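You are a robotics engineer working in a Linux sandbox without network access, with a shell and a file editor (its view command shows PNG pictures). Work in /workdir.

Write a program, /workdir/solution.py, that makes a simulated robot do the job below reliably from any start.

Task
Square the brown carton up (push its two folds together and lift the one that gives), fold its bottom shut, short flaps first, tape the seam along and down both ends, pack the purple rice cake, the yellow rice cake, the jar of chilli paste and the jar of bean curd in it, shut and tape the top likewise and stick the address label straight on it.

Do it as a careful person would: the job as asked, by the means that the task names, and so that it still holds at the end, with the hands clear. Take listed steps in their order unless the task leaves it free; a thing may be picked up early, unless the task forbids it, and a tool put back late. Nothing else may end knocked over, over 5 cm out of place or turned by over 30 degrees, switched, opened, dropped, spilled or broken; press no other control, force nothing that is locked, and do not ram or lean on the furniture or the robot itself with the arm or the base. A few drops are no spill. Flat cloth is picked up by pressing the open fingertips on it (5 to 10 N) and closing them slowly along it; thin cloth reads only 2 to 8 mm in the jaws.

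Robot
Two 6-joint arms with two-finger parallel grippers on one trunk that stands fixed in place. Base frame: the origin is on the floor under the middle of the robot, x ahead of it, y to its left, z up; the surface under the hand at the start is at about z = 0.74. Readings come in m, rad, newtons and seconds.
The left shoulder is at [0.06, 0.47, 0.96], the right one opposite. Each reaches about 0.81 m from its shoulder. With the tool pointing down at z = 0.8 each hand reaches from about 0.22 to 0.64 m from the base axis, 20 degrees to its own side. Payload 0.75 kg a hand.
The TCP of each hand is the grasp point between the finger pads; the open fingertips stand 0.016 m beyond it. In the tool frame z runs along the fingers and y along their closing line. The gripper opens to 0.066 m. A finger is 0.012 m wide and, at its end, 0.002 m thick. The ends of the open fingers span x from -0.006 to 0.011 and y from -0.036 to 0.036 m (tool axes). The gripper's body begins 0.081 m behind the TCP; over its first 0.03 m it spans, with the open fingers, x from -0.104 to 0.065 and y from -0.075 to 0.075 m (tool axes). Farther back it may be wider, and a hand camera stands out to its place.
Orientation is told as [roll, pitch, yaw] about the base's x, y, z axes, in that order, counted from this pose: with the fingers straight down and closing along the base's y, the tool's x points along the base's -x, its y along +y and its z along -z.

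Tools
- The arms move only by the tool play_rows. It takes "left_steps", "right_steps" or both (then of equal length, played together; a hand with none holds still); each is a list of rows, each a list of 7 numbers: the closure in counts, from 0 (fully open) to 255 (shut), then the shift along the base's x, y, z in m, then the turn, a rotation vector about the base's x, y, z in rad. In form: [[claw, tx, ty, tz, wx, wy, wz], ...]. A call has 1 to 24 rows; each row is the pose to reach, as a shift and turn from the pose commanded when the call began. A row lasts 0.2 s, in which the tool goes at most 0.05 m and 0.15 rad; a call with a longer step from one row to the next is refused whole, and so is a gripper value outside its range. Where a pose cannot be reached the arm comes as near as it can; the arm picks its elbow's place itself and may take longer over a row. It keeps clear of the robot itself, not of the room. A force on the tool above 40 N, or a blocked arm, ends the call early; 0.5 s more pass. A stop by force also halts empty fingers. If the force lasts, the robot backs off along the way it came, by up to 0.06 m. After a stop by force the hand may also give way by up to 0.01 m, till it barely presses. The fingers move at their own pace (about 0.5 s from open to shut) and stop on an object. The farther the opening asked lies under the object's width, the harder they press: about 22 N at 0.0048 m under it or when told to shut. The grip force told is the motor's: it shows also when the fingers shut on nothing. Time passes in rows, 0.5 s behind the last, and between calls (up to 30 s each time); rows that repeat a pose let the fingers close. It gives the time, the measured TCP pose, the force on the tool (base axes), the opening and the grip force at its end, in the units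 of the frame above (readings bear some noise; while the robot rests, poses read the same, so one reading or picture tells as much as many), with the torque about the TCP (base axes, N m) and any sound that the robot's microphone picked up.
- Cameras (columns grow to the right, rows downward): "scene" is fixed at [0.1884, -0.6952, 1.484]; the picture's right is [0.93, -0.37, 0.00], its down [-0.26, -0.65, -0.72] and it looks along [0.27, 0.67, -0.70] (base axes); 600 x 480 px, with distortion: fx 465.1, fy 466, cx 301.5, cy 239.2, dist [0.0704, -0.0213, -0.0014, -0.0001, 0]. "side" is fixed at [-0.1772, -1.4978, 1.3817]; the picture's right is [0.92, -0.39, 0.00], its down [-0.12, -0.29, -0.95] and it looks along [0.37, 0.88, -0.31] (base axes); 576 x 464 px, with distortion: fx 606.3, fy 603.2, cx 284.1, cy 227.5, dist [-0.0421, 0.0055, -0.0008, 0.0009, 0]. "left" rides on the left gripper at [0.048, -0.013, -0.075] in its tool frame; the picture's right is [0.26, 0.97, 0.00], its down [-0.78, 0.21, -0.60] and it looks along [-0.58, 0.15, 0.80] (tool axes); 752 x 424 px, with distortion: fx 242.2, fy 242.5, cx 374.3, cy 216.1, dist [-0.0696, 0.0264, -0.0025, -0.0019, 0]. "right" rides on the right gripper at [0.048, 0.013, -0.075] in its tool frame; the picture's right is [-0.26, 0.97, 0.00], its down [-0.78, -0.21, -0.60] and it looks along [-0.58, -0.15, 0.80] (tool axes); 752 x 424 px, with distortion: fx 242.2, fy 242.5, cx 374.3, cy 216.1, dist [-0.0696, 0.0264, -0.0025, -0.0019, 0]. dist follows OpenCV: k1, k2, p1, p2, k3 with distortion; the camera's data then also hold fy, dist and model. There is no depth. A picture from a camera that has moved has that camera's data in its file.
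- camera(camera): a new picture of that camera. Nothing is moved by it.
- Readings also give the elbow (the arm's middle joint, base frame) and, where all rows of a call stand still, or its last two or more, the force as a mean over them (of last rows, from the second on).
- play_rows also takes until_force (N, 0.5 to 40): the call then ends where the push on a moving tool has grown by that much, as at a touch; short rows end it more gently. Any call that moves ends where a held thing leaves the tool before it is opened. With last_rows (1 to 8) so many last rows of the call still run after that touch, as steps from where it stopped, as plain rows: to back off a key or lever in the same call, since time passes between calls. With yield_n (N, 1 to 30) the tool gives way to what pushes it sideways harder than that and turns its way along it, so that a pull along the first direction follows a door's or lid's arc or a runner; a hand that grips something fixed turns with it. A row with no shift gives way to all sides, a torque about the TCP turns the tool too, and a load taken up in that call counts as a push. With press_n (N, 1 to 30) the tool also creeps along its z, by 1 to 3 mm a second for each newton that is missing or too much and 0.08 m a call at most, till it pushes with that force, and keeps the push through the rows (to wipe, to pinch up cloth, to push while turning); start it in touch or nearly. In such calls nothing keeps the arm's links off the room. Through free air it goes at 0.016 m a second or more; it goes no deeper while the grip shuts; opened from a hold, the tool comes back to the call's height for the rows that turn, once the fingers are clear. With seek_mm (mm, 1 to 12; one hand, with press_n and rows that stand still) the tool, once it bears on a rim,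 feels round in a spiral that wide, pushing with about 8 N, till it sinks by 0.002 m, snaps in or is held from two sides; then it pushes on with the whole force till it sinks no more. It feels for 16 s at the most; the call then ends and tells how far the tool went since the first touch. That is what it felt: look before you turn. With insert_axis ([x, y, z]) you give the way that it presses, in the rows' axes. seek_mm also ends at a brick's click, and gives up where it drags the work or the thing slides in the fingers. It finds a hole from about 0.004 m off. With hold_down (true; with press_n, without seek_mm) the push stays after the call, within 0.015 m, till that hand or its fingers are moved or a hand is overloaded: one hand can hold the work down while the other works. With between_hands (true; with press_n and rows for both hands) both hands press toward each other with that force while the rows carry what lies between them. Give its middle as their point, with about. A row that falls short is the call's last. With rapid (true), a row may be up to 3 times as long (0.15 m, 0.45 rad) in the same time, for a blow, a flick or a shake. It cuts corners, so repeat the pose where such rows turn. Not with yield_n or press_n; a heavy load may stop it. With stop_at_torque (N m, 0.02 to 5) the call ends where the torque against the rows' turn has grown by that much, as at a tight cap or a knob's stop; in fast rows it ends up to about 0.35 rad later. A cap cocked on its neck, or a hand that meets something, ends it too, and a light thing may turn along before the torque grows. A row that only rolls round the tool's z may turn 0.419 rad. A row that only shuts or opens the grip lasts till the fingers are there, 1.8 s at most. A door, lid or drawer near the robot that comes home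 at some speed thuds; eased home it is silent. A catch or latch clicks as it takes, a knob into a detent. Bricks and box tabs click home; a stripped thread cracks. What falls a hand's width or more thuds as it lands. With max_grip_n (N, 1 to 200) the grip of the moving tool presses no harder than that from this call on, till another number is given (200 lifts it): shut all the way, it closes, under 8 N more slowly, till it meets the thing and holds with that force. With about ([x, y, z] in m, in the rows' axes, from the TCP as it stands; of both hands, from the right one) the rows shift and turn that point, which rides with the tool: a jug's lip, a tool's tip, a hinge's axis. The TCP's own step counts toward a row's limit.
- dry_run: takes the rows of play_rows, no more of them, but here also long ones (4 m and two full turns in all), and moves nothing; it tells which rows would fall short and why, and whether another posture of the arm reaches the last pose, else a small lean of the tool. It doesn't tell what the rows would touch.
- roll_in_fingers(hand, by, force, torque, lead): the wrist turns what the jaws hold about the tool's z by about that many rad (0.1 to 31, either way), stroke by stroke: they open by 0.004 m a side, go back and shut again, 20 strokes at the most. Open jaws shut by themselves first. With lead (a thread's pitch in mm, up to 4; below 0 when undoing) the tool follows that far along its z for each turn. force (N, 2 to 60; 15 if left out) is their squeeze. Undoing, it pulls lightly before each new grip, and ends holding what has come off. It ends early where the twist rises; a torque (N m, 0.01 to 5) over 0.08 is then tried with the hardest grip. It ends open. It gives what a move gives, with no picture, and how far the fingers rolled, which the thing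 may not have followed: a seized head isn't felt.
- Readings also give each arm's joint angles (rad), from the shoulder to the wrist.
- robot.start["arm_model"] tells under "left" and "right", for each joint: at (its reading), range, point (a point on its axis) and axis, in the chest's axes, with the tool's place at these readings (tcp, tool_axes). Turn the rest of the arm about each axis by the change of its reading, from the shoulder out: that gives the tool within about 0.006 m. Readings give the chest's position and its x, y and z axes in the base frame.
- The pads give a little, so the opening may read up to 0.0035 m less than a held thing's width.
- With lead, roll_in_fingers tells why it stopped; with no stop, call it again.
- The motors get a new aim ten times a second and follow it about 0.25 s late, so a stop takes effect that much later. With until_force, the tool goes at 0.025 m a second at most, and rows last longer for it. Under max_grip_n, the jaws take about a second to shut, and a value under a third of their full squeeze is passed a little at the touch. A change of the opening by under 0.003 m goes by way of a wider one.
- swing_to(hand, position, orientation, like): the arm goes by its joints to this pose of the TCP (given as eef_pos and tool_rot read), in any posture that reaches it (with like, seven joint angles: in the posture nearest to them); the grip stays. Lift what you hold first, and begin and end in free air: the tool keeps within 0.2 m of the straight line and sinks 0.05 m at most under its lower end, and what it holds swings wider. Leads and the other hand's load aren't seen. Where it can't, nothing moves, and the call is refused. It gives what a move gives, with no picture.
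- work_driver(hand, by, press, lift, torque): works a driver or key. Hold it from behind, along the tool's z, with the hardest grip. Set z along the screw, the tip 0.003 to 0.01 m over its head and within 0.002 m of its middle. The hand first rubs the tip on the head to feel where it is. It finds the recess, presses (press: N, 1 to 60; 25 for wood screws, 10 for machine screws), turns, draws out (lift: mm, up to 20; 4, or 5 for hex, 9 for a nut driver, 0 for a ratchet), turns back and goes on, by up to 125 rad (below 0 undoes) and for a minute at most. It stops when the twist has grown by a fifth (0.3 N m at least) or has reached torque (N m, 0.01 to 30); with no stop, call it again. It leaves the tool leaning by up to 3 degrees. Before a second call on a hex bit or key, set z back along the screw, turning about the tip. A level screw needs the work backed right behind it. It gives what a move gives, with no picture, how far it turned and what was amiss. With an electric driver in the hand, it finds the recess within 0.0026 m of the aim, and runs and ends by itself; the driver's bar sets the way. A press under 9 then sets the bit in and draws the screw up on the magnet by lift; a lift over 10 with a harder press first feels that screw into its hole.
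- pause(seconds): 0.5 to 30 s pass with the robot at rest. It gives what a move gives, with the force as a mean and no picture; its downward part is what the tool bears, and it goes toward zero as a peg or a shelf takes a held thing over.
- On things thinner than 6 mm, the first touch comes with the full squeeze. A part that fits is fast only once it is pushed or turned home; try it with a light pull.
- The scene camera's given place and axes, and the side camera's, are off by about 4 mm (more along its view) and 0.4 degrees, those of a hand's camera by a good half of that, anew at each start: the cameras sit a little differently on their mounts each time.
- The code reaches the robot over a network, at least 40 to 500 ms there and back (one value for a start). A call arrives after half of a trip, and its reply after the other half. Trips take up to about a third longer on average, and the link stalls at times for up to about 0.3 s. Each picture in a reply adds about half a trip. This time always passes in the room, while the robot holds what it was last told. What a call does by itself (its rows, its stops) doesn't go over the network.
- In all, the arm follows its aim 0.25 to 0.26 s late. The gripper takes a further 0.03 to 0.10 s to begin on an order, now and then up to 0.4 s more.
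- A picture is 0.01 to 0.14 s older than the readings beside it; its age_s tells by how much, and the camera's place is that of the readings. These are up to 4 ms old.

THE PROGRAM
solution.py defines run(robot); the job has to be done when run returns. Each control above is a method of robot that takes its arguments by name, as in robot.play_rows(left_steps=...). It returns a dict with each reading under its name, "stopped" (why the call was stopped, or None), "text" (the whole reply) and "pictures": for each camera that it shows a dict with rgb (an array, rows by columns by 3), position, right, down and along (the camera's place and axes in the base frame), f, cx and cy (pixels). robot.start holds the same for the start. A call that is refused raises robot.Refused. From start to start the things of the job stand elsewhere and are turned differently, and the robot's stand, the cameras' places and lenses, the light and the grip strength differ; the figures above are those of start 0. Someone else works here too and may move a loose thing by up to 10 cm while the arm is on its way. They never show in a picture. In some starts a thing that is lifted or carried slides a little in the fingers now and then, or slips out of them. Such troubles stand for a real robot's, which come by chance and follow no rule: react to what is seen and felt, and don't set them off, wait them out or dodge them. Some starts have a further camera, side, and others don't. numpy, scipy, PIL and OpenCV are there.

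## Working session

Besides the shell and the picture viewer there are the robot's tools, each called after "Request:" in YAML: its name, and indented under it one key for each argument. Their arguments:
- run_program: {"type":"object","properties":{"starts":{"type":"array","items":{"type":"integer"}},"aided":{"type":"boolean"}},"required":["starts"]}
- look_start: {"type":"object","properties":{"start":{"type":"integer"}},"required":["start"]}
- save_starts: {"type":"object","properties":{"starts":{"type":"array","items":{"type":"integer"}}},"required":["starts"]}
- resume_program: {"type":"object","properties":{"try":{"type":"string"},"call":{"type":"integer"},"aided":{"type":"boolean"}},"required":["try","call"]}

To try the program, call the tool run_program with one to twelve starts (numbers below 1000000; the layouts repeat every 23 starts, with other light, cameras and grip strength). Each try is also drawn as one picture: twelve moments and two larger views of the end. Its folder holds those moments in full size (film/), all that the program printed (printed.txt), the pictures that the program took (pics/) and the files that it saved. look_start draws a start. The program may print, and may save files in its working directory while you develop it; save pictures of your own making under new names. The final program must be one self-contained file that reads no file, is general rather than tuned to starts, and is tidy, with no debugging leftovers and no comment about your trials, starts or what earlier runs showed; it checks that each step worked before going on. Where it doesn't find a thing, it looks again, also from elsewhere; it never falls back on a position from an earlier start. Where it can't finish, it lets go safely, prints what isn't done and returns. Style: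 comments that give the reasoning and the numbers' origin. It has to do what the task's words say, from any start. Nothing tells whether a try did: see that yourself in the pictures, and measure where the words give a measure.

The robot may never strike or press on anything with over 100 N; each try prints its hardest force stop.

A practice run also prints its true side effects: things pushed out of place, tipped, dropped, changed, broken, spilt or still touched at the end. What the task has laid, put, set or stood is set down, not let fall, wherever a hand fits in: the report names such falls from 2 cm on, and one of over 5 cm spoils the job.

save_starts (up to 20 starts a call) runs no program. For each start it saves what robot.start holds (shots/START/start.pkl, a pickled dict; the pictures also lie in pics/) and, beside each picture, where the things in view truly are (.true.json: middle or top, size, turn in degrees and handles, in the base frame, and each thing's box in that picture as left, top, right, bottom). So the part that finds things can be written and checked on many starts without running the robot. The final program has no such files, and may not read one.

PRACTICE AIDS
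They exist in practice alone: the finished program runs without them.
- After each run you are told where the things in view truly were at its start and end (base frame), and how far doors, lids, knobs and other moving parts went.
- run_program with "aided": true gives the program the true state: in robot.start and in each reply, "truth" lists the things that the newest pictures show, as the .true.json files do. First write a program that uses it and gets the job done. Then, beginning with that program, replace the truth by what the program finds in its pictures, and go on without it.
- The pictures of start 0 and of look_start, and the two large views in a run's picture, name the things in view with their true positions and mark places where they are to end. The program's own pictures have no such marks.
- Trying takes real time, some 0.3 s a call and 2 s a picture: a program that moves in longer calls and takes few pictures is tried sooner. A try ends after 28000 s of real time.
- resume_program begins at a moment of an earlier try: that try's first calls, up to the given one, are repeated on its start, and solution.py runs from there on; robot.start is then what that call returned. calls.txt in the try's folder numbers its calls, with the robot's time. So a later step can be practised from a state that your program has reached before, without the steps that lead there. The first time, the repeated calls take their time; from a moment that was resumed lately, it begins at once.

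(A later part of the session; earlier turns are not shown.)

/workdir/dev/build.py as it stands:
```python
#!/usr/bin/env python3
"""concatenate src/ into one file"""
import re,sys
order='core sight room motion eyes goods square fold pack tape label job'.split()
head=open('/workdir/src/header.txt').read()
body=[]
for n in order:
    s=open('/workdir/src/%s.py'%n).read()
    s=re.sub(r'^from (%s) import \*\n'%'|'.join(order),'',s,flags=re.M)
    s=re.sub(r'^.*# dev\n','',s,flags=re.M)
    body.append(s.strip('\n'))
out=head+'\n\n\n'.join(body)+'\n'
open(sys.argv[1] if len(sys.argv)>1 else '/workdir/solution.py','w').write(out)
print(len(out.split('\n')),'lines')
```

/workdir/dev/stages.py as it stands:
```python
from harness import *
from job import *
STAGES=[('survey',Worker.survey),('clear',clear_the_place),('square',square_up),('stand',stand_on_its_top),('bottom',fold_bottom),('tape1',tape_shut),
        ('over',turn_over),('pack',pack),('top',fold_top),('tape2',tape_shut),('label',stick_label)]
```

View /workdir/pics/t.png

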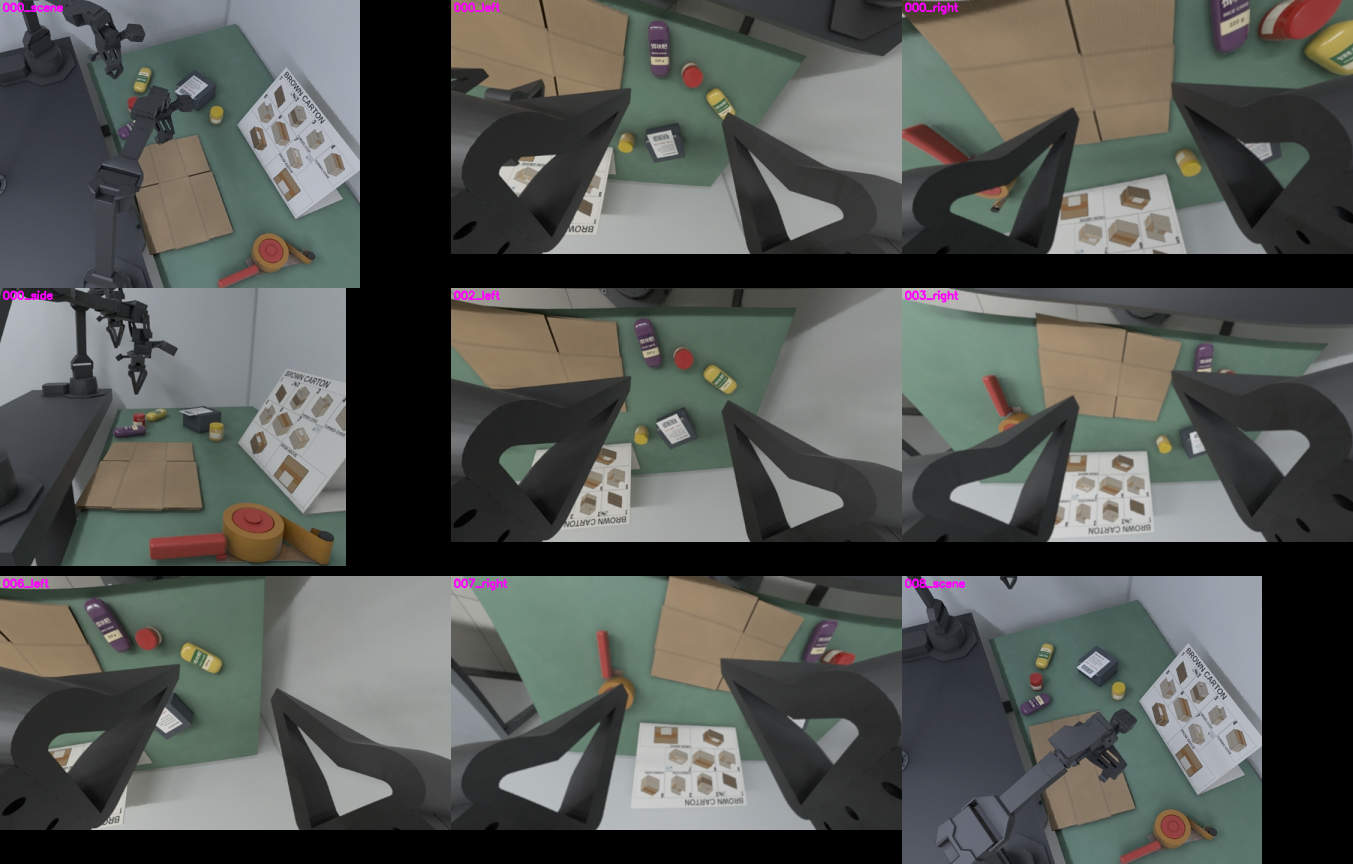

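```bash
cd /workdir && python3 dev/build.py && python3 -m py_compile solution.py && grep -n -i "tracer\|imwrite\|open(" solution.py | head; wc -l solution.py; timeout 200 python3 dev/dry.py 0 14 2>&1 | tail -30
```

```text
2585 lines
2584 solution.py
0 t=977 flat [  0.432  -0.122 -95.   ] 11 pack -0.025 route drag_by_flap r 13 |
14 t=971 flat [  0.445  -0.13  -90.   ] 16 pack -0.025 route drag_by_flap r 13 |
```

```bash
cd /workdir && diff -r old/src_098 src
```

```text
diff -r old/src_098/core.py src/core.py
135c135
<         self.slack, self.adrift = np.zeros(6), False
---
>         self.slack, self.doubt = np.zeros(6), 0.0
156,157c156,157
<         """After a stop the command lies near the measured pose; the next free move tells how near."""
<         self.command, self.adrift = (self.p, self.R), True
---
>         """After a stop the command lies near the measured pose; the next free moves tell how near."""
>         self.command, self.doubt = (self.p, self.R), 1.0
diff -r old/src_098/motion.py src/motion.py
77a78,85
>     def settle(self, arms):
>         """Put a part of each hand's error down to its doubtful command; a smaller part each time, as the friction is in it too."""
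>         for arm in arms:
>             p, R = arm.command
>             arm.command = p + (arm.p - arm.goal.p) * arm.doubt, slerp(np.eye(3), arm.R @ arm.goal.R.T, arm.doubt) @ R
>             arm.doubt *= 0.75
>             self.move({arm: arm.goal})
> 
83,87c91
<         for arm in paths:
<             if arm.adrift:
<                 p, R = arm.command
<                 arm.command, arm.adrift = (p + arm.p - arm.goal.p, arm.R @ arm.goal.R.T @ R), False
<                 self.move({arm: arm.goal})
---
>         self.settle([arm for arm in paths if arm.doubt == 1])
93a98
>                     arm.doubt = max(arm.doubt, 0.6)
120a126
>         self.settle([arm for arm in ways if arm.doubt > 0.2])
diff -r old/src_098/tape.py src/tape.py
308c308,309
<         Under the push the roller lies up to 0.025 m lower than it reads, so it rolls up until it is surely past the rim."""
---
>         Under the push the gun sags in the fingers, so the roller lies lower than it reads; it is rolled up until
>         the hand gives way over the rim, by some 0.035 m."""
324,325c325,330
<             near = roll_on_wall(near, rim + vec(-0.023, -0.048, 0.024), steep, -7, 0.0019)
<             w.move({right: way(near + 0.018, rim + 0.025, steep)}, step=0.007)
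---
>             high = rim + 0.024
>             near = roll_on_wall(near, (rim - 0.023, rim - 0.048, high), steep, -7, 0.0019)
>             while -right.behind() @ u < 0.022 and high < rim + 0.066:
>                 high += 0.012
>                 w.move({right: way(near, high, steep, -7)}, step=0.005)
>             w.move({right: way(near + 0.018, high + 0.001, steep)}, step=0.007)
```

```bash
cd /workdir && cp solution.py old/solution_099.py && rm -rf old/src_099 && cp -r src old/src_099 && sed -n 60,135p src/motion.py && sed -n 295,345p src/tape.py
```

```text
                    raise Slipped("the %s hand lost what it held" % arm.name)
            if reply["stopped"]:
                return False
        return True

    @staticmethod
    def split_long_rows(plans):
        """Rows for all arms, with further ones put in where the commands lie too far apart."""
        rows, before = [], [arm.command for arm in plans]
        for row in zip(*plans.values()):
            count = int(np.ceil(max(max(np.linalg.norm(p - p0) / 0.048, np.linalg.norm(rotvec(R @ R0.T)) / 0.145, 1)
                                    for (p0, R0), (_, _, _, (p, R)) in zip(before, row))))
            for t in np.arange(1, count + 1) / count:
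                rows.append([(*state, (p0 + (p - p0) * t, slerp(R0, R, t)))
                             for (p0, R0), (*state, (p, R)) in zip(before, row)])
            before = [entry[3] for entry in row]
        return rows

    def settle(self, arms):
        """Put a part of each hand's error down to its doubtful command; a smaller part each time, as the friction is in it too."""
        for arm in arms:
            p, R = arm.command
            arm.command = p + (arm.p - arm.goal.p) * arm.doubt, slerp(np.eye(3), arm.R @ arm.goal.R.T, arm.doubt) @ R
            arm.doubt *= 0.75
            self.move({arm: arm.goal})

    def go(self, paths, within=None, **options):
        """A move through free air; with `within` (m) it is corrected until it is that near."""
        paths = listed(paths)
        if not self.move(paths, **options):
            raise Failed("a hand met something on its way")
        self.settle([arm for arm in paths if arm.doubt == 1])
        for _ in range(3 if within else 0):
            off = [arm for arm in paths if np.linalg.norm(arm.behind()) > within]
            if not off:
                break
            for arm in off:
                if np.linalg.norm(arm.p - arm.goal.p) > 0.016:
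                    arm.doubt = max(arm.doubt, 0.6)
                    raise Failed("the %s hand is held up on its way" % arm.name)
                error = arm.q_goal - arm.q
                if abs(arm.q[4]) < 0.3:
                    error[[3, 5]] = 0
                # A joint that stopped short needs a longer lead; one that overshot leads the other way.
                short = error * arm.slack > 0
                arm.bias = np.clip(arm.bias + error * np.where(short, 1.0, 0.5), -0.02, 0.02)
                arm.q_goal = arm.q_goal - error
            self.move({arm: arm.goal for arm in off})

    def grip(self, arm, gap, **options):
        self.move({arm: arm.goal.moved(gap=gap)}, hold=2, **options)

    def travel(self, ways, pace=1.0):
        """A wide move, {arm: way point}, by the joints and over whatever stands in between."""
        for arm in self.arms:
            if arm not in ways:
                self.room.put("other arm", arm_shape(arm))
        routes = {arm: self.room.route(arm, way) for arm, way in ways.items()}
        self.room.drop("other arm")
        paths = {arm: [] for arm in ways}
        for leg in range(3):
            count = int(np.ceil(max(np.abs(q[leg + 1] - q[leg]).max() for q in routes.values()) / 0.2))
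            for arm, q in routes.items():
                paths[arm] += [Way(*arm.fk(between)[:2]) for between in np.linspace(q[leg], q[leg + 1], count + 1)[1:]]
                arm.bias = np.zeros(6)
        self.go({arm: paths[arm][:-1] + [way] for arm, way in ways.items()}, step=0.045 * pace, swing=0.14 * pace)
        self.settle([arm for arm in ways if arm.doubt > 0.2])

    def bear(self, ways, reach, stride=np.inf, pry=0.0013):
        """Press on surfaces whose places are known only within `reach`, with the way points' pushes.

        A soft arm comes to rest on the surface whatever it was told, so its way point is moved to there, by up to `stride`
        at a time, until the two agree; or until a held tool pries the fingers apart by `pry`, before it pivots between them.
        Returns, for each arm, how far along its push the way point went."""
        shifts = dict.fromkeys(ways, 0.0)
        widest = {arm: arm.width + pry if arm.held else np.inf for arm in ways}
        w.move({right: [way(-0.09, level, 12, 0, 11), way(-0.128, level, 12, 0, 11), way(-0.128, level + 0.015, 12), way(-0.095, level + 0.01, 12)]}, step=0.008)
        w.move({right: [way(-0.095, level, 12, 0, 11), way(-0.065, level, 14, 1, 11)]}, step=0.008)
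        w.go({left: [on_both_flaps(0, 0.03), on_both_flaps(0.15, 0.05)]})
        w.move({right: way(0.075, level, 18, 1, 11)}, step=0.01)
        w.travel({left: behind_the_gun(0.105, 0.05)})
        w.go({left: behind_the_gun(0.055, 0.02)})
        hold(behind_the_gun(0.055, 0))
        w.move({right: [way(0.124, level, 20, 1, 11), way(0.115, level + 0.018, 22)]}, step=0.008)

    def lay_near_wall():
        """The handle leads as far as the arms' plate allows, so that the roll clears the rim; tipping the
        gun back onto its blade cuts the tape. The left fingers hold in line with the push.

        Under the push the gun sags in the fingers, so the roller lies lower than it reads; it is rolled up until
        the hand gives way over the rim, by some 0.035 m."""
        stroke.yaw = 5
        steep = next((angle for angle in (64, 61, 58, 55) if w.room.room_for(right, [way(wall, -0.05, angle).moved(gap=0.022)], ["carton"]) > 0), 52)
        w.go({right: way(0.085, top + 0.025, steep)})
        rim = -w.bear({right: way(0.085, top, steep, 0, 6)}, 0.035)[right]
        w.move({right: way(0.085, rim + top + 0.012, steep)}, step=0.012)
        # A hand that stays high has come down on the top, so the wall is nearer than it reads.
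        for near in wall + vec(0, 0.012, 0.024):
            w.move({right: [way(near + 0.022, rim + z, steep) for z in (top + 0.006, -0.015)]}, step=0.012)
            if right.behind()[2] > -0.014:
                break
        w.go({left: [behind_the_gun(0.055, 0.02), behind_the_gun(0, 0.02)]})
        hold(behind_the_gun(0, 0))
        w.move({left: left.goal.moved(push=holding(-3))})
        for stroke.aside in (0.022, -0.022, 0.005, -0.008)[0 if any(x < -LENGTH / 2 for x, _ in carton.bare) else 2:]:
            w.move({right: way(near + 0.018, rim - 0.023, steep)}, step=0.012)
            high = rim + 0.024
            near = roll_on_wall(near, (rim - 0.023, rim - 0.048, high), steep, -7, 0.0019)
            while -right.behind() @ u < 0.022 and high < rim + 0.066:
                high += 0.012
                w.move({right: way(near, high, steep, -7)}, step=0.005)
            w.move({right: way(near + 0.018, high + 0.001, steep)}, step=0.007)
        stroke.aside = 0.0
        w.move({right: way(near + 0.018, rim - 0.02, steep)}, step=0.012)
        w.move({right: [way(near, rim + z, steep, -8) for z in (-0.02, -0.05)]}, step=0.006)
        w.move({right: way(near, rim - 0.048, 31, -7)}, step=0.01)
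        w.move({right: [way(near + 0.015, rim - 0.045, 30), way(near + 0.025, 0.05, 30)]}, step=0.01)

    # A finger has to land on each flap; the carton then centres itself under them.
    w.travel({left: on_both_flaps(0, 0.09)})
    aside = gap_between_flaps(w.view("left", left), carton) if max(carton.long) < 70 else 0.0
    w.go({left: on_both_flaps(aside, 0.062)}, within=0.002)
    w.move({left: on_both_flaps(aside, 0.03).moved(push=-Z * 5)}, step=0.01)
    hold(on_both_flaps(aside, 0))
    w.expect(long=(90, 90))
    w.travel({right: way(-wall - 0.03, 0.035, 8)}, pace=0.7)
    for _ in range(3):
```

Request:
run_program:
  starts: [100,101,102,103,104,105,107,108,109,110,111,113]
  aided: false

```text
start 100: the program ran to its end; ended at 1405 s after 659 calls; force stops 0; side effects: none; picture: runs/099_start100/film.png
truly, at the start (base frame, m): brown carton middle [0.486, -0.086, 0.742], turned -77.0 degrees; purple rice cake middle [0.391, 0.144, 0.758], turned -69.0 degrees; brown carton inside top [0.438, -0.096, 0.828], turned -77.0 degrees; yellow rice cake middle [0.368, 0.337, 0.758], turned 72.0 degrees; jar of chilli paste middle [0.59, 0.142, 0.769], turned -113.0 degrees; jar of bean curd middle [0.683, 0.15, 0.769], turned -138.0 degrees; address label middle [0.53, 0.271, 0.815], turned -85.0 degrees; brown carton left bottom flap middle [0.386, -0.072, 0.749], turned to 0.0 degrees (shut 90.0, open 0.0); brown carton front bottom flap middle [0.39, -0.107, 0.742], turned to 0.0 degrees (shut 90.0, open 0.0); brown carton left wall middle [0.479, -0.051, 0.749], turned to 2.0 degrees (shut 90.0, open 0.0); brown carton back bottom flap middle [0.427, -0.273, 0.752], turned to 0.0 degrees (shut 90.0, open 0.0); label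 feeder middle [0.556, 0.274, 0.777], turned -85.0 degrees; brown carton right bottom flap middle [0.438, -0.306, 0.745], turned to -0.0 degrees (shut 90.0, open 0.0); brown carton back wall middle [0.523, -0.252, 0.752], turned to 178.0 degrees (shut 90.0, open 0.0); brown carton left top flap middle [0.571, -0.031, 0.749], turned to 0.0 degrees (shut 90.0, open 0.0); brown carton front top flap middle [0.583, -0.064, 0.742], turned to 0.0 degrees (shut 90.0, open 0.0)
truly, at the end (base frame, m): brown carton middle [0.369, -0.102, 0.797], turned 151.0 degrees; purple rice cake middle [0.355, -0.045, 0.765], turned -120.0 degrees; brown carton inside top [0.411, -0.026, 0.748], turned 151.0 degrees; yellow rice cake middle [0.402, 0.019, 0.764], turned 62.0 degrees; jar of chilli paste middle [0.459, -0.106, 0.776], turned -164.0 degrees; jar of bean curd middle [0.501, -0.03, 0.776], turned -109.0 degrees; address label middle [0.431, 0.002, 0.855], turned -117.0 degrees; red tape gun middle [0.532, -0.483, 0.769], turned 38.0 degrees; brown carton front top flap middle [0.39, -0.064, 0.853], turned to 90.2 degrees (shut 90.0, open 0.0); label feeder middle [0.556, 0.274, 0.777], turned -85.0 degrees; brown carton left top flap middle [0.479, -0.063, 0.849], turned to 90.0 degrees (shut 90.0, open 0.0)
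truly, parts that move: brown carton left bottom flap turns from 90 (shut) to 0 (open) degrees: 0 at the start, -5 to 152.4 on the way, 89.7 at the end; brown carton front bottom flap turns from 90 (shut) to 0 (open) degrees: 0 at the start, -59.5 to 90.3 on the way, 90 at the end; brown carton left wall turns from 90 (shut) to 0 (open) degrees: 2 at the start, 2 to 135 on the way, 89.3 at the end; brown carton back bottom flap turns from 90 (shut) to 0 (open) degrees: 0 at the start, -29.6 to 90.3 on the way, 90 at the end; brown carton right bottom flap turns from 90 (shut) to 0 (open) degrees: -0 at the start, -3.2 to 150.4 on the way, 89.7 at the end; brown carton back wall turns from 90 (shut) to 0 (open) degrees: 178 at the start, 45 to 178 on the way, 90.7 at the end; brown carton left top flap turns from 90 (shut) to 0 (open) degrees: 0 at the start, -1.7 to 106 on the way, 90 at the end; brown carton front top flap turns from 90 (shut) to 0 (open) degrees: 0 at the start, -52.5 to 90.3 on the way, 90.2 at the end
The carton is packed, taped and labelled.

start 101: the program ran to its end; ended at 1256 s after 619 calls; force stops 0; side effects: none; picture: runs/099_start101/film.png
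truly, at the start (base frame, m): brown carton middle [0.354, -0.082, 0.742], turned -75.0 degrees; purple rice cake middle [0.302, 0.14, 0.758], turned -17.0 degrees; brown carton inside top [0.306, -0.095, 0.828], turned -75.0 degrees; yellow rice cake middle [0.348, 0.354, 0.758], turned 13.0 degrees; jar of chilli paste middle [0.438, 0.12, 0.769], turned -119.0 degrees; jar of bean curd middle [0.63, 0.11, 0.769], turned -45.0 degrees; address label middle [0.471, 0.295, 0.815], turned -85.0 degrees; brown carton left wall middle [0.344, -0.048, 0.749], turned to 2.0 degrees (shut 90.0, open 0.0); brown carton left top flap middle [0.436, -0.023, 0.749], turned to 0.0 degrees (shut 90.0, open 0.0); brown carton left bottom flap middle [0.253, -0.073, 0.749], turned to 0.0 degrees (shut 90.0, open 0.0); brown carton front top flap middle [0.449, -0.056, 0.742], turned to 0.0 degrees (shut 90.0, open 0.0); brown carton front bottom flap middle [0.258, -0.108, 0.742], turned to 0.0 degrees (shut 90.0, open 0.0); brown carton back wall middle [0.398, -0.246, 0.752], turned to 178.0 degrees (shut 90.0, open 0.0); brown carton back top flap middle [0.494, -0.22, 0.752], turned to 0.0 degrees (shut 90.0, open 0.0); brown carton back bottom flap middle [0.303, -0.272, 0.752], turned to 0.0 degrees (shut 90.0, open 0.0); brown carton right wall middle [0.408, -0.28, 0.745], turned to 2.0 degrees (shut 90.0, open 0.0)
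truly, at the end (base frame, m): brown carton middle [0.337, -0.089, 0.797], turned 150.0 degrees; purple rice cake middle [0.334, -0.042, 0.764], turned 73.0 degrees; brown carton inside top [0.38, -0.014, 0.748], turned 150.0 degrees; yellow rice cake middle [0.369, 0.027, 0.764], turned 61.0 degrees; jar of chilli paste middle [0.427, -0.093, 0.776], turned -121.0 degrees; jar of bean curd middle [0.464, -0.015, 0.776], turned -21.0 degrees; address label middle [0.405, 0.015, 0.855], turned -119.0 degrees; red tape gun middle [0.444, -0.462, 0.769], turned 5.0 degrees; label feeder middle [0.497, 0.297, 0.777], turned -85.0 degrees; brown carton front top flap middle [0.358, -0.052, 0.853], turned to 90.2 degrees (shut 90.0, open 0.0); brown carton right top flap middle [0.311, 0.026, 0.849], turned to 90.0 degrees (shut 90.0, open 0.0); brown carton left top flap middle [0.447, -0.053, 0.849], turned to 90.0 degrees (shut 90.0, open 0.0); brown carton back top flap middle [0.4, 0.025, 0.853], turned to 90.3 degrees (shut 90.0, open 0.0)
truly, parts that move: brown carton left wall turns from 90 (shut) to 0 (open) degrees: 2 at the start, 2 to 135 on the way, 89.4 at the end; brown carton left top flap turns from 90 (shut) to 0 (open) degrees: 0 at the start, 0 to 111.7 on the way, 90 at the end; brown carton left bottom flap turns from 90 (shut) to 0 (open) degrees: 0 at the start, 0 to 148.2 on the way, 89.7 at the end; brown carton front top flap turns from 90 (shut) to 0 (open) degrees: 0 at the start, -49.4 to 90.3 on the way, 90.2 at the end; brown carton front bottom flap turns from 90 (shut) to 0 (open) degrees: 0 at the start, -57.4 to 90.3 on the way, 90 at the end; brown carton back wall turns from 90 (shut) to 0 (open) degrees: 178 at the start, 45 to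 178 on the way, 90.6 at the end; brown carton back top flap turns from 90 (shut) to 0 (open) degrees: 0 at the start, -51.9 to 90.3 on the way, 90.3 at the end; brown carton back bottom flap turns from 90 (shut) to 0 (open) degrees: 0 at the start, -31.3 to 90.3 on the way, 90 at the end
The carton is packed, taped and labelled.

start 102: the program ran to its end; ended at 1101 s after 595 calls; force stops 0; side effects: none; picture: runs/099_start102/film.png
truly, at the start (base frame, m): brown carton middle [0.286, -0.052, 0.742], turned -91.0 degrees; purple rice cake middle [0.361, 0.18, 0.758], turned -172.0 degrees; brown carton inside top [0.236, -0.051, 0.828], turned -91.0 degrees; yellow rice cake middle [0.242, 0.286, 0.758], turned 37.0 degrees; jar of chilli paste middle [0.552, 0.039, 0.769], turned -95.0 degrees; jar of bean curd middle [0.466, 0.121, 0.769], turned -85.0 degrees; address label middle [0.511, 0.249, 0.815], turned -66.0 degrees; brown carton left wall middle [0.287, -0.017, 0.749], turned to 2.0 degrees (shut 90.0, open 0.0); brown carton left bottom flap middle [0.192, -0.015, 0.749], turned to 0.0 degrees (shut 90.0, open 0.0); brown carton left top flap middle [0.382, -0.019, 0.749], turned to 0.0 degrees (shut 90.0, open 0.0); brown carton front bottom flap middle [0.187, -0.05, 0.742], turned to 0.0 degrees (shut 90.0, open 0.0); brown carton front top flap middle [0.385, -0.054, 0.742], turned to 0.0 degrees (shut 90.0, open 0.0); label feeder middle [0.534, 0.259, 0.777], turned -66.0 degrees; brown carton back wall middle [0.282, -0.222, 0.752], turned to 178.0 degrees (shut 90.0, open 0.0); brown carton back bottom flap middle [0.183, -0.22, 0.752], turned to 0.0 degrees (shut 90.0, open 0.0); brown carton back top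 flap middle [0.381, -0.224, 0.752], turned to 0.0 degrees (shut 90.0, open 0.0)
truly, at the end (base frame, m): brown carton middle [0.358, -0.098, 0.797], turned 152.0 degrees; purple rice cake middle [0.359, -0.053, 0.764], turned -98.0 degrees; brown carton inside top [0.398, -0.021, 0.748], turned 152.0 degrees; yellow rice cake middle [0.392, 0.018, 0.764], turned 70.0 degrees; jar of chilli paste middle [0.448, -0.1, 0.776], turned -101.0 degrees; jar of bean curd middle [0.489, -0.019, 0.776], turned -107.0 degrees; address label middle [0.426, 0.008, 0.855], turned -116.0 degrees; red tape gun middle [0.463, -0.479, 0.769], turned 20.0 degrees; label feeder middle [0.535, 0.259, 0.777], turned -66.0 degrees; brown carton front top flap middle [0.378, -0.06, 0.853], turned to 90.2 degrees (shut 90.0, open 0.0); brown carton left top flap middle [0.467, -0.058, 0.849], turned to 90.0 degrees (shut 90.0, open 0.0); brown carton right top flap middle [0.328, 0.016, 0.849], turned to 90.0 degrees (shut 90.0, open 0.0)
truly, parts that move: brown carton left wall turns from 90 (shut) to 0 (open) degrees: 2 at the start, 2 to 135 on the way, 89.4 at the end; brown carton left bottom flap turns from 90 (shut) to 0 (open) degrees: 0 at the start, -1.6 to 153.9 on the way, 89.7 at the end; brown carton left top flap turns from 90 (shut) to 0 (open) degrees: 0 at the start, 0 to 104 on the way, 90 at the end; brown carton front bottom flap turns from 90 (shut) to 0 (open) degrees: 0 at the start, -61.1 to 90.3 on the way, 90 at the end; brown carton front top flap turns from 90 (shut) to 0 (open) degrees: 0 at the start, -52.7 to 90.3 on the way, 90.2 at the end; brown carton back wall turns from 90 (shut) to 0 (open) degrees: 178 at the start, 45 to 178 on the way, 90.6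 at the end; brown carton back bottom flap turns from 90 (shut) to 0 (open) degrees: 0 at the start, -30.7 to 90.3 on the way, 90 at the end; brown carton back top flap turns from 90 (shut) to 0 (open) degrees: 0 at the start, -50 to 90.3 on the way, 90.3 at the end
The carton is packed, taped and labelled.

start 103: the program ran to its end; ended at 1145 s after 585 calls; force stops 0; side effects: none; picture: runs/099_start103/film.png
truly, at the start (base frame, m): brown carton middle [0.354, -0.01, 0.742], turned -72.0 degrees; purple rice cake middle [0.327, 0.215, 0.758], turned 73.0 degrees; brown carton inside top [0.307, -0.025, 0.828], turned -72.0 degrees; yellow rice cake middle [0.289, 0.351, 0.758], turned 104.0 degrees; jar of chilli paste middle [0.463, 0.211, 0.769], turned 165.0 degrees; jar of bean curd middle [0.542, 0.175, 0.769], turned 178.0 degrees; address label middle [0.523, 0.341, 0.815], turned -84.0 degrees; brown carton left wall middle [0.344, 0.023, 0.749], turned to 2.0 degrees (shut 90.0, open 0.0); brown carton left bottom flap middle [0.253, -0.005, 0.749], turned to 0.0 degrees (shut 90.0, open 0.0); brown carton front bottom flap middle [0.26, -0.04, 0.742], turned to 0.0 degrees (shut 90.0, open 0.0); brown carton back wall middle [0.406, -0.172, 0.752], turned to 178.0 degrees (shut 90.0, open 0.0); brown carton left top flap middle [0.434, 0.052, 0.749], turned to 0.0 degrees (shut 90.0, open 0.0); brown carton front top flap middle [0.449, 0.02, 0.742], turned to 0.0 degrees (shut 90.0, open 0.0); brown carton back bottom flap middle [0.312, -0.202, 0.752], turned to 0.0 degrees (shut 90.0, open 0.0); brown carton back top flap middle [0.5, -0.142, 0.752], turned to 0.0 degrees (shut 90.0, open 0.0); brown carton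 right wall middle [0.417, -0.206, 0.745], turned to 2.0 degrees (shut 90.0, open 0.0)
truly, at the end (base frame, m): brown carton middle [0.357, -0.092, 0.797], turned 150.0 degrees; purple rice cake middle [0.343, -0.039, 0.765], turned 59.0 degrees; brown carton inside top [0.4, -0.016, 0.748], turned 150.0 degrees; yellow rice cake middle [0.387, 0.028, 0.765], turned 59.0 degrees; jar of chilli paste middle [0.45, -0.095, 0.776], turned 111.0 degrees; jar of bean curd middle [0.483, -0.018, 0.776], turned -164.0 degrees; address label middle [0.424, 0.013, 0.855], turned -119.0 degrees; red tape gun middle [0.499, -0.337, 0.769], turned 12.0 degrees; label feeder middle [0.549, 0.343, 0.777], turned -84.0 degrees; brown carton front top flap middle [0.379, -0.054, 0.853], turned to 90.2 degrees (shut 90.0, open 0.0); brown carton right top flap middle [0.332, 0.024, 0.849], turned to 90.0 degrees (shut 90.0, open 0.0); brown carton left top flap middle [0.468, -0.056, 0.849], turned to 89.9 degrees (shut 90.0, open 0.0)
truly, parts that move: brown carton left wall turns from 90 (shut) to 0 (open) degrees: 2 at the start, 2 to 135 on the way, 89.4 at the end; brown carton left bottom flap turns from 90 (shut) to 0 (open) degrees: 0 at the start, -4.6 to 153.4 on the way, 89.7 at the end; brown carton front bottom flap turns from 90 (shut) to 0 (open) degrees: 0 at the start, -57.1 to 90.3 on the way, 90 at the end; brown carton back wall turns from 90 (shut) to 0 (open) degrees: 178 at the start, 45 to 178 on the way, 90.6 at the end; brown carton left top flap turns from 90 (shut) to 0 (open) degrees: 0 at the start, 0 to 96 on the way, 89.9 at the end; brown carton front top flap turns from 90 (shut) to 0 (open) degrees: 0 at the start, -50.4 to 90.3 on the way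, 90.2 at the end; brown carton back bottom flap turns from 90 (shut) to 0 (open) degrees: 0 at the start, -40 to 90.3 on the way, 90 at the end; brown carton back top flap turns from 90 (shut) to 0 (open) degrees: 0 at the start, -58.3 to 90.3 on the way, 90.2 at the end
The carton is packed, taped and labelled.

start 104: the program ran to its end; ended at 1609 s after 763 calls; force stops 0; side effects: none; picture: runs/099_start104/film.png
truly, at the start (base frame, m): brown carton middle [0.268, -0.081, 0.742], turned -84.0 degrees; purple rice cake middle [0.284, 0.106, 0.758], turned -84.0 degrees; brown carton inside top [0.219, -0.086, 0.828], turned -84.0 degrees; yellow rice cake middle [0.315, 0.249, 0.758], turned 160.0 degrees; jar of chilli paste middle [0.469, 0.104, 0.769], turned -98.0 degrees; jar of bean curd middle [0.545, -0.028, 0.769], turned -179.0 degrees; address label middle [0.549, 0.219, 0.815], turned -93.0 degrees; brown carton front top flap middle [0.367, -0.071, 0.742], turned to 0.0 degrees (shut 90.0, open 0.0); brown carton left top flap middle [0.359, -0.037, 0.749], turned to 0.0 degrees (shut 90.0, open 0.0); brown carton left wall middle [0.265, -0.046, 0.749], turned to 2.0 degrees (shut 90.0, open 0.0); brown carton back top flap middle [0.383, -0.24, 0.752], turned to 0.0 degrees (shut 90.0, open 0.0); brown carton back wall middle [0.285, -0.25, 0.752], turned to 178.0 degrees (shut 90.0, open 0.0); brown carton right top flap middle [0.383, -0.276, 0.745], turned to -0.0 degrees (shut 90.0, open 0.0); brown carton right wall middle [0.289, -0.285, 0.745], turned to 2.0 degrees (shut 90.0, open 0.0); brown carton front bottom flap middle [0.17, -0.091, 0.742], turned to 0.0 degrees (shut 90.0, open 0.0); brown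 carton left bottom flap middle [0.17, -0.056, 0.749], turned to 0.0 degrees (shut 90.0, open 0.0)
truly, at the end (base frame, m): brown carton middle [0.348, -0.092, 0.797], turned 152.0 degrees; purple rice cake middle [0.331, -0.038, 0.765], turned 59.0 degrees; brown carton inside top [0.389, -0.016, 0.748], turned 152.0 degrees; yellow rice cake middle [0.387, 0.027, 0.764], turned -113.0 degrees; jar of chilli paste middle [0.432, -0.083, 0.776], turned -143.0 degrees; jar of bean curd middle [0.474, -0.015, 0.776], turned -105.0 degrees; address label middle [0.408, 0.018, 0.855], turned -117.0 degrees; red tape gun middle [0.491, -0.502, 0.769], turned 22.0 degrees; brown carton front top flap middle [0.368, -0.054, 0.853], turned to 90.1 degrees (shut 90.0, open 0.0); brown carton right top flap middle [0.319, 0.022, 0.849], turned to 90.0 degrees (shut 90.0, open 0.0); brown carton left top flap middle [0.457, -0.053, 0.849], turned to 90.0 degrees (shut 90.0, open 0.0)
truly, parts that move: brown carton front top flap turns from 90 (shut) to 0 (open) degrees: 0 at the start, -52.1 to 90.3 on the way, 90.1 at the end; brown carton left top flap turns from 90 (shut) to 0 (open) degrees: 0 at the start, -0.4 to 114.6 on the way, 90 at the end; brown carton left wall turns from 90 (shut) to 0 (open) degrees: 2 at the start, 2 to 135 on the way, 89.4 at the end; brown carton back top flap turns from 90 (shut) to 0 (open) degrees: 0 at the start, -54.3 to 90.3 on the way, 90.3 at the end; brown carton back wall turns from 90 (shut) to 0 (open) degrees: 178 at the start, 45 to 178 on the way, 90.6 at the end; brown carton right top flap turns from 90 (shut) to 0 (open) degrees: -0 at the start, -0 to 139.3 on the way, 90 at the end; brown carton right wall turns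 from 90 (shut) to 0 (open) degrees: 2 at the start, 2 to 135 on the way, 89.4 at the end; brown carton front bottom flap turns from 90 (shut) to 0 (open) degrees: 0 at the start, -63.6 to 90.4 on the way, 90 at the end
Trouble with taping the bottom: the tape leaves a part of the seam bare.
The carton is packed, taped and labelled.

start 105: the program ran to its end; ended at 384 s after 206 calls; force stops 0; side effects: pc carton is still touched; pc carton front bottom is still touched; picture: runs/099_start105/film.png
truly, at the start (base frame, m): brown carton middle [0.441, -0.014, 0.742], turned -83.0 degrees; purple rice cake middle [0.27, 0.199, 0.758], turned 12.0 degrees; brown carton inside top [0.392, -0.021, 0.828], turned -83.0 degrees; yellow rice cake middle [0.38, 0.374, 0.758], turned -60.0 degrees; jar of chilli paste middle [0.399, 0.171, 0.769], turned -7.0 degrees; jar of bean curd middle [0.602, 0.141, 0.769], turned -151.0 degrees; address label middle [0.541, 0.32, 0.815], turned -81.0 degrees; brown carton left bottom flap middle [0.342, 0.008, 0.749], turned to 0.0 degrees (shut 90.0, open 0.0); brown carton front bottom flap middle [0.343, -0.027, 0.742], turned to 0.0 degrees (shut 90.0, open 0.0); brown carton left wall middle [0.437, 0.02, 0.749], turned to 2.0 degrees (shut 90.0, open 0.0); brown carton back bottom flap middle [0.364, -0.195, 0.752], turned to 0.0 degrees (shut 90.0, open 0.0); brown carton left top flap middle [0.531, 0.032, 0.749], turned to 0.0 degrees (shut 90.0, open 0.0); brown carton back wall middle [0.463, -0.183, 0.752], turned to 178.0 degrees (shut 90.0, open 0.0); brown carton front top flap middle [0.539, -0.002, 0.742], turned to 0.0 degrees (shut 90.0, open 0.0); brown carton right bottom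 flap middle [0.373, -0.23, 0.745], turned to -0.0 degrees (shut 90.0, open 0.0); brown carton right wall middle [0.467, -0.218, 0.745], turned to 2.0 degrees (shut 90.0, open 0.0)
truly, at the end (base frame, m): brown carton middle [0.247, 0.068, 0.808], turned -77.0 degrees; purple rice cake middle [0.394, 0.465, 0.758], turned 87.0 degrees; brown carton inside top [0.245, 0.067, 0.908], turned -77.0 degrees; yellow rice cake middle [0.38, 0.374, 0.758], turned -61.0 degrees; jar of chilli paste middle [0.392, 0.174, 0.769], turned -6.0 degrees; jar of bean curd middle [0.602, 0.141, 0.769], turned -151.0 degrees; address label middle [0.541, 0.32, 0.815], turned -81.0 degrees; brown carton back bottom flap middle [0.252, 0.047, 1.013], turned to -10.5 degrees (shut 90.0, open 0.0); brown carton back wall middle [0.332, 0.066, 0.959], turned to 97.1 degrees (shut 90.0, open 0.0); brown carton right bottom flap middle [0.236, -0.07, 0.928], turned to 1.3 degrees (shut 90.0, open 0.0); brown carton left bottom flap middle [0.181, 0.168, 0.931], turned to -1.1 degrees (shut 90.0, open 0.0); brown carton back top flap middle [0.417, 0.085, 0.911], turned to 1.0 degrees (shut 90.0, open 0.0); brown carton right wall middle [0.317, -0.052, 0.883], turned to 82.9 degrees (shut 90.0, open 0.0); brown carton left wall middle [0.262, 0.186, 0.885], turned to 82.9 degrees (shut 90.0, open 0.0); brown carton right top flap middle [0.398, -0.033, 0.837], turned to -0.4 degrees (shut 90.0, open 0.0); brown carton front bottom flap middle [0.157, 0.048, 0.835], turned to -27.9 degrees (shut 90.0, open 0.0)
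truly, parts that move: brown carton left bottom flap turns from 90 (shut) to 0 (open) degrees: 0 at the start, -4 to 8 on the way, -1.1 at the end; brown carton front bottom flap turns from 90 (shut) to 0 (open) degrees: 0 at the start, -61.6 to 2.1 on the way, -27.9 at the end; brown carton left wall turns from 90 (shut) to 0 (open) degrees: 2 at the start, 2 to 135 on the way, 82.9 at the end; brown carton back bottom flap turns from 90 (shut) to 0 (open) degrees: 0 at the start, -25.9 to 1.6 on the way, -10.5 at the end; brown carton left top flap turns from 90 (shut) to 0 (open) degrees: 0 at the start, 0 to 0 on the way, 0 at the end; brown carton back wall turns from 90 (shut) to 0 (open) degrees: 178 at the start, 45 to 178 on the way, 97.1 at the end; brown carton front top flap turns from 90 (shut) to 0 (open) degrees: 0 at the start, -1.3 to 1.7 on the way, 1.7 at the end; brown carton right bottom flap turns from 90 (shut) to 0 (open) degrees: -0 at the start, -4.1 to 1.5 on the way, 1.3 at the end
Trouble with folding the bottom: the carton does not look as it should.
Trouble with folding the bottom: the carton does not look as it should.
Trouble with folding the bottom: the carton does not look as it should.
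Trouble with folding the bottom: the carton does not look as it should.
Trouble with folding the bottom: the carton does not look as it should.
Trouble with folding the bottom: the carton does not look as it should.
Not done: folding the bottom, taping the bottom, turning it over, packing, folding the top, taping the top, sticking the label on.

start 107: the program ran to its end; ended at 1112 s after 591 calls; force stops 0; side effects: none; picture: runs/099_start107/film.png
truly, at the start (base frame, m): brown carton middle [0.447, -0.077, 0.742], turned -100.0 degrees; purple rice cake middle [0.337, 0.172, 0.758], turned 10.0 degrees; brown carton inside top [0.399, -0.068, 0.828], turned -100.0 degrees; yellow rice cake middle [0.354, 0.309, 0.758], turned 106.0 degrees; jar of chilli paste middle [0.421, 0.217, 0.769], turned -80.0 degrees; jar of bean curd middle [0.603, 0.118, 0.769], turned 86.0 degrees; address label middle [0.562, 0.223, 0.815], turned -89.0 degrees; label feeder middle [0.588, 0.223, 0.777], turned -89.0 degrees; brown carton front bottom flap middle [0.35, -0.059, 0.742], turned to 0.0 degrees (shut 90.0, open 0.0); brown carton left bottom flap middle [0.36, -0.025, 0.749], turned to 0.0 degrees (shut 90.0, open 0.0); brown carton back bottom flap middle [0.32, -0.226, 0.752], turned to 0.0 degrees (shut 90.0, open 0.0); brown carton left wall middle [0.454, -0.042, 0.749], turned to 2.0 degrees (shut 90.0, open 0.0); brown carton back wall middle [0.417, -0.244, 0.752], turned to 178.0 degrees (shut 90.0, open 0.0); brown carton right bottom flap middle [0.317, -0.261, 0.745], turned to -0.0 degrees (shut 90.0, open 0.0); brown carton right wall middle [0.411, -0.279, 0.745], turned to 2.0 degrees (shut 90.0, open 0.0); brown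 carton left top flap middle [0.547, -0.059, 0.749], turned to 0.0 degrees (shut 90.0, open 0.0)
truly, at the end (base frame, m): brown carton middle [0.359, -0.103, 0.797], turned 150.0 degrees; purple rice cake middle [0.335, -0.048, 0.765], turned -127.0 degrees; brown carton inside top [0.402, -0.028, 0.748], turned 150.0 degrees; yellow rice cake middle [0.395, 0.015, 0.764], turned 64.0 degrees; jar of chilli paste middle [0.449, -0.113, 0.776], turned -77.0 degrees; jar of bean curd middle [0.49, -0.033, 0.776], turned 16.0 degrees; address label middle [0.424, 0.007, 0.855], turned -118.0 degrees; red tape gun middle [0.493, -0.449, 0.769], turned 6.0 degrees; brown carton front top flap middle [0.38, -0.066, 0.853], turned to 90.2 degrees (shut 90.0, open 0.0); brown carton left top flap middle [0.469, -0.066, 0.849], turned to 90.0 degrees (shut 90.0, open 0.0)
truly, parts that move: brown carton front bottom flap turns from 90 (shut) to 0 (open) degrees: 0 at the start, -62.2 to 90.4 on the way, 90 at the end; brown carton left bottom flap turns from 90 (shut) to 0 (open) degrees: 0 at the start, -0.7 to 156.7 on the way, 89.7 at the end; brown carton back bottom flap turns from 90 (shut) to 0 (open) degrees: 0 at the start, -27.4 to 90.3 on the way, 90 at the end; brown carton left wall turns from 90 (shut) to 0 (open) degrees: 2 at the start, 2 to 135 on the way, 89.4 at the end; brown carton back wall turns from 90 (shut) to 0 (open) degrees: 178 at the start, 45 to 178 on the way, 90.6 at the end; brown carton right bottom flap turns from 90 (shut) to 0 (open) degrees: -0 at the start, -1.9 to 149.9 on the way, 89.7 at the end; brown carton right wall turns from 90 (shut) to 0 (open) degrees: 2 at the start, 2 to 135 on the way, 89.4 at the end; brown carton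 left top flap turns from 90 (shut) to 0 (open) degrees: 0 at the start, 0 to 102.3 on the way, 90 at the end
The carton is packed, taped and labelled.

start 108: the program ran to its end; ended at 2093 s after 1149 calls; force stops 0; side effects: none; picture: runs/099_start108/film.png
truly, at the start (base frame, m): brown carton middle [0.41, -0.015, 0.742], turned -90.0 degrees; purple rice cake middle [0.335, 0.185, 0.758], turned -87.0 degrees; brown carton inside top [0.36, -0.015, 0.828], turned -90.0 degrees; yellow rice cake middle [0.302, 0.298, 0.758], turned -35.0 degrees; jar of chilli paste middle [0.42, 0.278, 0.769], turned 174.0 degrees; jar of bean curd middle [0.616, 0.156, 0.769], turned 180.0 degrees; address label middle [0.515, 0.285, 0.815], turned -90.0 degrees; brown carton left bottom flap middle [0.315, 0.02, 0.749], turned to 0.0 degrees (shut 90.0, open 0.0); brown carton front bottom flap middle [0.311, -0.015, 0.742], turned to 0.0 degrees (shut 90.0, open 0.0); brown carton left wall middle [0.41, 0.02, 0.749], turned to 2.0 degrees (shut 90.0, open 0.0); label feeder middle [0.541, 0.285, 0.777], turned -90.0 degrees; brown carton back bottom flap middle [0.311, -0.185, 0.752], turned to 0.0 degrees (shut 90.0, open 0.0); brown carton back wall middle [0.41, -0.185, 0.752], turned to 178.0 degrees (shut 90.0, open 0.0); brown carton right bottom flap middle [0.315, -0.22, 0.745], turned to -0.0 degrees (shut 90.0, open 0.0); brown carton left top flap middle [0.505, 0.02, 0.749], turned to 0.0 degrees (shut 90.0, open 0.0); brown carton front top flap middle [0.509, -0.015, 0.742], turned to 0.0 degrees (shut 90.0, open 0.0)
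truly, at the end (base frame, m): brown carton middle [0.336, -0.091, 0.797], turned 149.0 degrees; purple rice cake middle [0.321, -0.032, 0.765], turned -125.0 degrees; brown carton inside top [0.381, -0.016, 0.748], turned 149.0 degrees; yellow rice cake middle [0.363, 0.036, 0.765], turned 53.0 degrees; jar of chilli paste middle [0.419, -0.09, 0.776], turned 122.0 degrees; jar of bean curd middle [0.467, -0.016, 0.776], turned -163.0 degrees; address label middle [0.394, 0.016, 0.855], turned -120.0 degrees; red tape gun middle [0.434, -0.427, 0.769], turned 11.0 degrees; label feeder middle [0.54, 0.286, 0.777], turned -91.0 degrees; brown carton front top flap middle [0.358, -0.054, 0.853], turned to 90.2 degrees (shut 90.0, open 0.0); brown carton left top flap middle [0.447, -0.056, 0.849], turned to 90.0 degrees (shut 90.0, open 0.0); brown carton right top flap middle [0.313, 0.025, 0.849], turned to 90.0 degrees (shut 90.0, open 0.0)
truly, parts that move: brown carton left bottom flap turns from 90 (shut) to 0 (open) degrees: 0 at the start, -3.3 to 156.4 on the way, 89.7 at the end; brown carton front bottom flap turns from 90 (shut) to 0 (open) degrees: 0 at the start, -53.6 to 90.5 on the way, 90 at the end; brown carton left wall turns from 90 (shut) to 0 (open) degrees: 2 at the start, 2 to 135 on the way, 89.4 at the end; brown carton back bottom flap turns from 90 (shut) to 0 (open) degrees: 0 at the start, -54.4 to 90.4 on the way, 90 at the end; brown carton back wall turns from 90 (shut) to 0 (open) degrees: 178 at the start, 45 to 178 on the way, 90.6 at the end; brown carton right bottom flap turns from 90 (shut) to 0 (open) degrees: -0 at the start, -2.8 to 155.3 on the way, 89.7 at the end; brown carton left top flap turns from 90 (shut) to 0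 (open) degrees: 0 at the start, -2.5 to 117.8 on the way, 90 at the end; brown carton front top flap turns from 90 (shut) to 0 (open) degrees: 0 at the start, -50.8 to 90.3 on the way, 90.2 at the end
Trouble with taping the bottom: the tape leaves a part of the seam bare.
Trouble with taping the bottom: the tape leaves a part of the seam bare.
Trouble with taping the top: the right hand lost what it held.
Trouble with taping the top: the tape gun is nowhere to be seen.
Trouble with taping the top: the tape leaves a part of the seam bare.
The carton is packed, taped and labelled.

start 109: the program ran to its end; ended at 1092 s after 590 calls; force stops 0; side effects: none; picture: runs/099_start109/film.png
truly, at the start (base frame, m): brown carton middle [0.378, -0.017, 0.742], turned -89.0 degrees; purple rice cake middle [0.331, 0.167, 0.758], turned -99.0 degrees; brown carton inside top [0.328, -0.018, 0.828], turned -89.0 degrees; yellow rice cake middle [0.396, 0.318, 0.758], turned 19.0 degrees; jar of chilli paste middle [0.281, 0.266, 0.769], turned 91.0 degrees; jar of bean curd middle [0.555, 0.161, 0.769], turned -144.0 degrees; address label middle [0.571, 0.286, 0.815], turned -77.0 degrees; brown carton left bottom flap middle [0.282, 0.016, 0.749], turned to 0.0 degrees (shut 90.0, open 0.0); brown carton front bottom flap middle [0.279, -0.019, 0.742], turned to 0.0 degrees (shut 90.0, open 0.0); brown carton left wall middle [0.377, 0.018, 0.749], turned to 2.0 degrees (shut 90.0, open 0.0); brown carton back bottom flap middle [0.283, -0.189, 0.752], turned to 0.0 degrees (shut 90.0, open 0.0); brown carton back wall middle [0.382, -0.187, 0.752], turned to 178.0 degrees (shut 90.0, open 0.0); brown carton left top flap middle [0.472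, 0.02, 0.749], turned to 0.0 degrees (shut 90.0, open 0.0); brown carton front top flap middle [0.477, -0.015, 0.742], turned to 0.0 degrees (shut 90.0, open 0.0); brown carton right bottom flap middle [0.288, -0.224, 0.745], turned to -0.0 degrees (shut 90.0, open 0.0); brown carton right wall middle [0.383, -0.222, 0.745], turned to 2.0 degrees (shut 90.0, open 0.0)
truly, at the end (base frame, m): brown carton middle [0.352, -0.101, 0.797], turned 148.0 degrees; purple rice cake middle [0.352, -0.054, 0.764], turned -120.0 degrees; brown carton inside top [0.398, -0.028, 0.748], turned 148.0 degrees; yellow rice cake middle [0.395, 0.014, 0.764], turned 62.0 degrees; jar of chilli paste middle [0.438, -0.114, 0.776], turned 156.0 degrees; jar of bean curd middle [0.484, -0.037, 0.776], turned 155.0 degrees; address label middle [0.43, 0.002, 0.855], turned -122.0 degrees; red tape gun middle [0.556, -0.428, 0.767], turned -136.0 degrees; brown carton front top flap middle [0.375, -0.065, 0.853], turned to 90.2 degrees (shut 90.0, open 0.0); brown carton left top flap middle [0.464, -0.069, 0.849], turned to 90.0 degrees (shut 90.0, open 0.0); label feeder middle [0.597, 0.292, 0.777], turned -77.0 degrees
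truly, parts that move: brown carton left bottom flap turns from 90 (shut) to 0 (open) degrees: 0 at the start, 0 to 154.1 on the way, 89.7 at the end; brown carton front bottom flap turns from 90 (shut) to 0 (open) degrees: 0 at the start, -61.1 to 90.4 on the way, 90 at the end; brown carton left wall turns from 90 (shut) to 0 (open) degrees: 2 at the start, 2 to 135 on the way, 89.4 at the end; brown carton back bottom flap turns from 90 (shut) to 0 (open) degrees: 0 at the start, -29.9 to 90.4 on the way, 90 at the end; brown carton back wall turns from 90 (shut) to 0 (open) degrees: 178 at the start, 45 to 178 on the way, 90.6 at the end; brown carton left top flap turns from 90 (shut) to 0 (open) degrees: 0 at the start, 0 to 105 on the way, 90 at the end; brown carton front top flap turns from 90 (shut) to 0 (open) degrees: 0 at the start, -54.9 to 90.3 on the way, 90.2 at the end; brown carton right bottom flap turns from 90 (shut) to 0 (open) degrees: -0 at the start, -1.9 to 151.1 on the way, 89.7 at the end
The carton is packed, taped and labelled.

start 110: the program ran to its end; ended at 1151 s after 559 calls; force stops 0; side effects: none; picture: runs/099_start110/film.png
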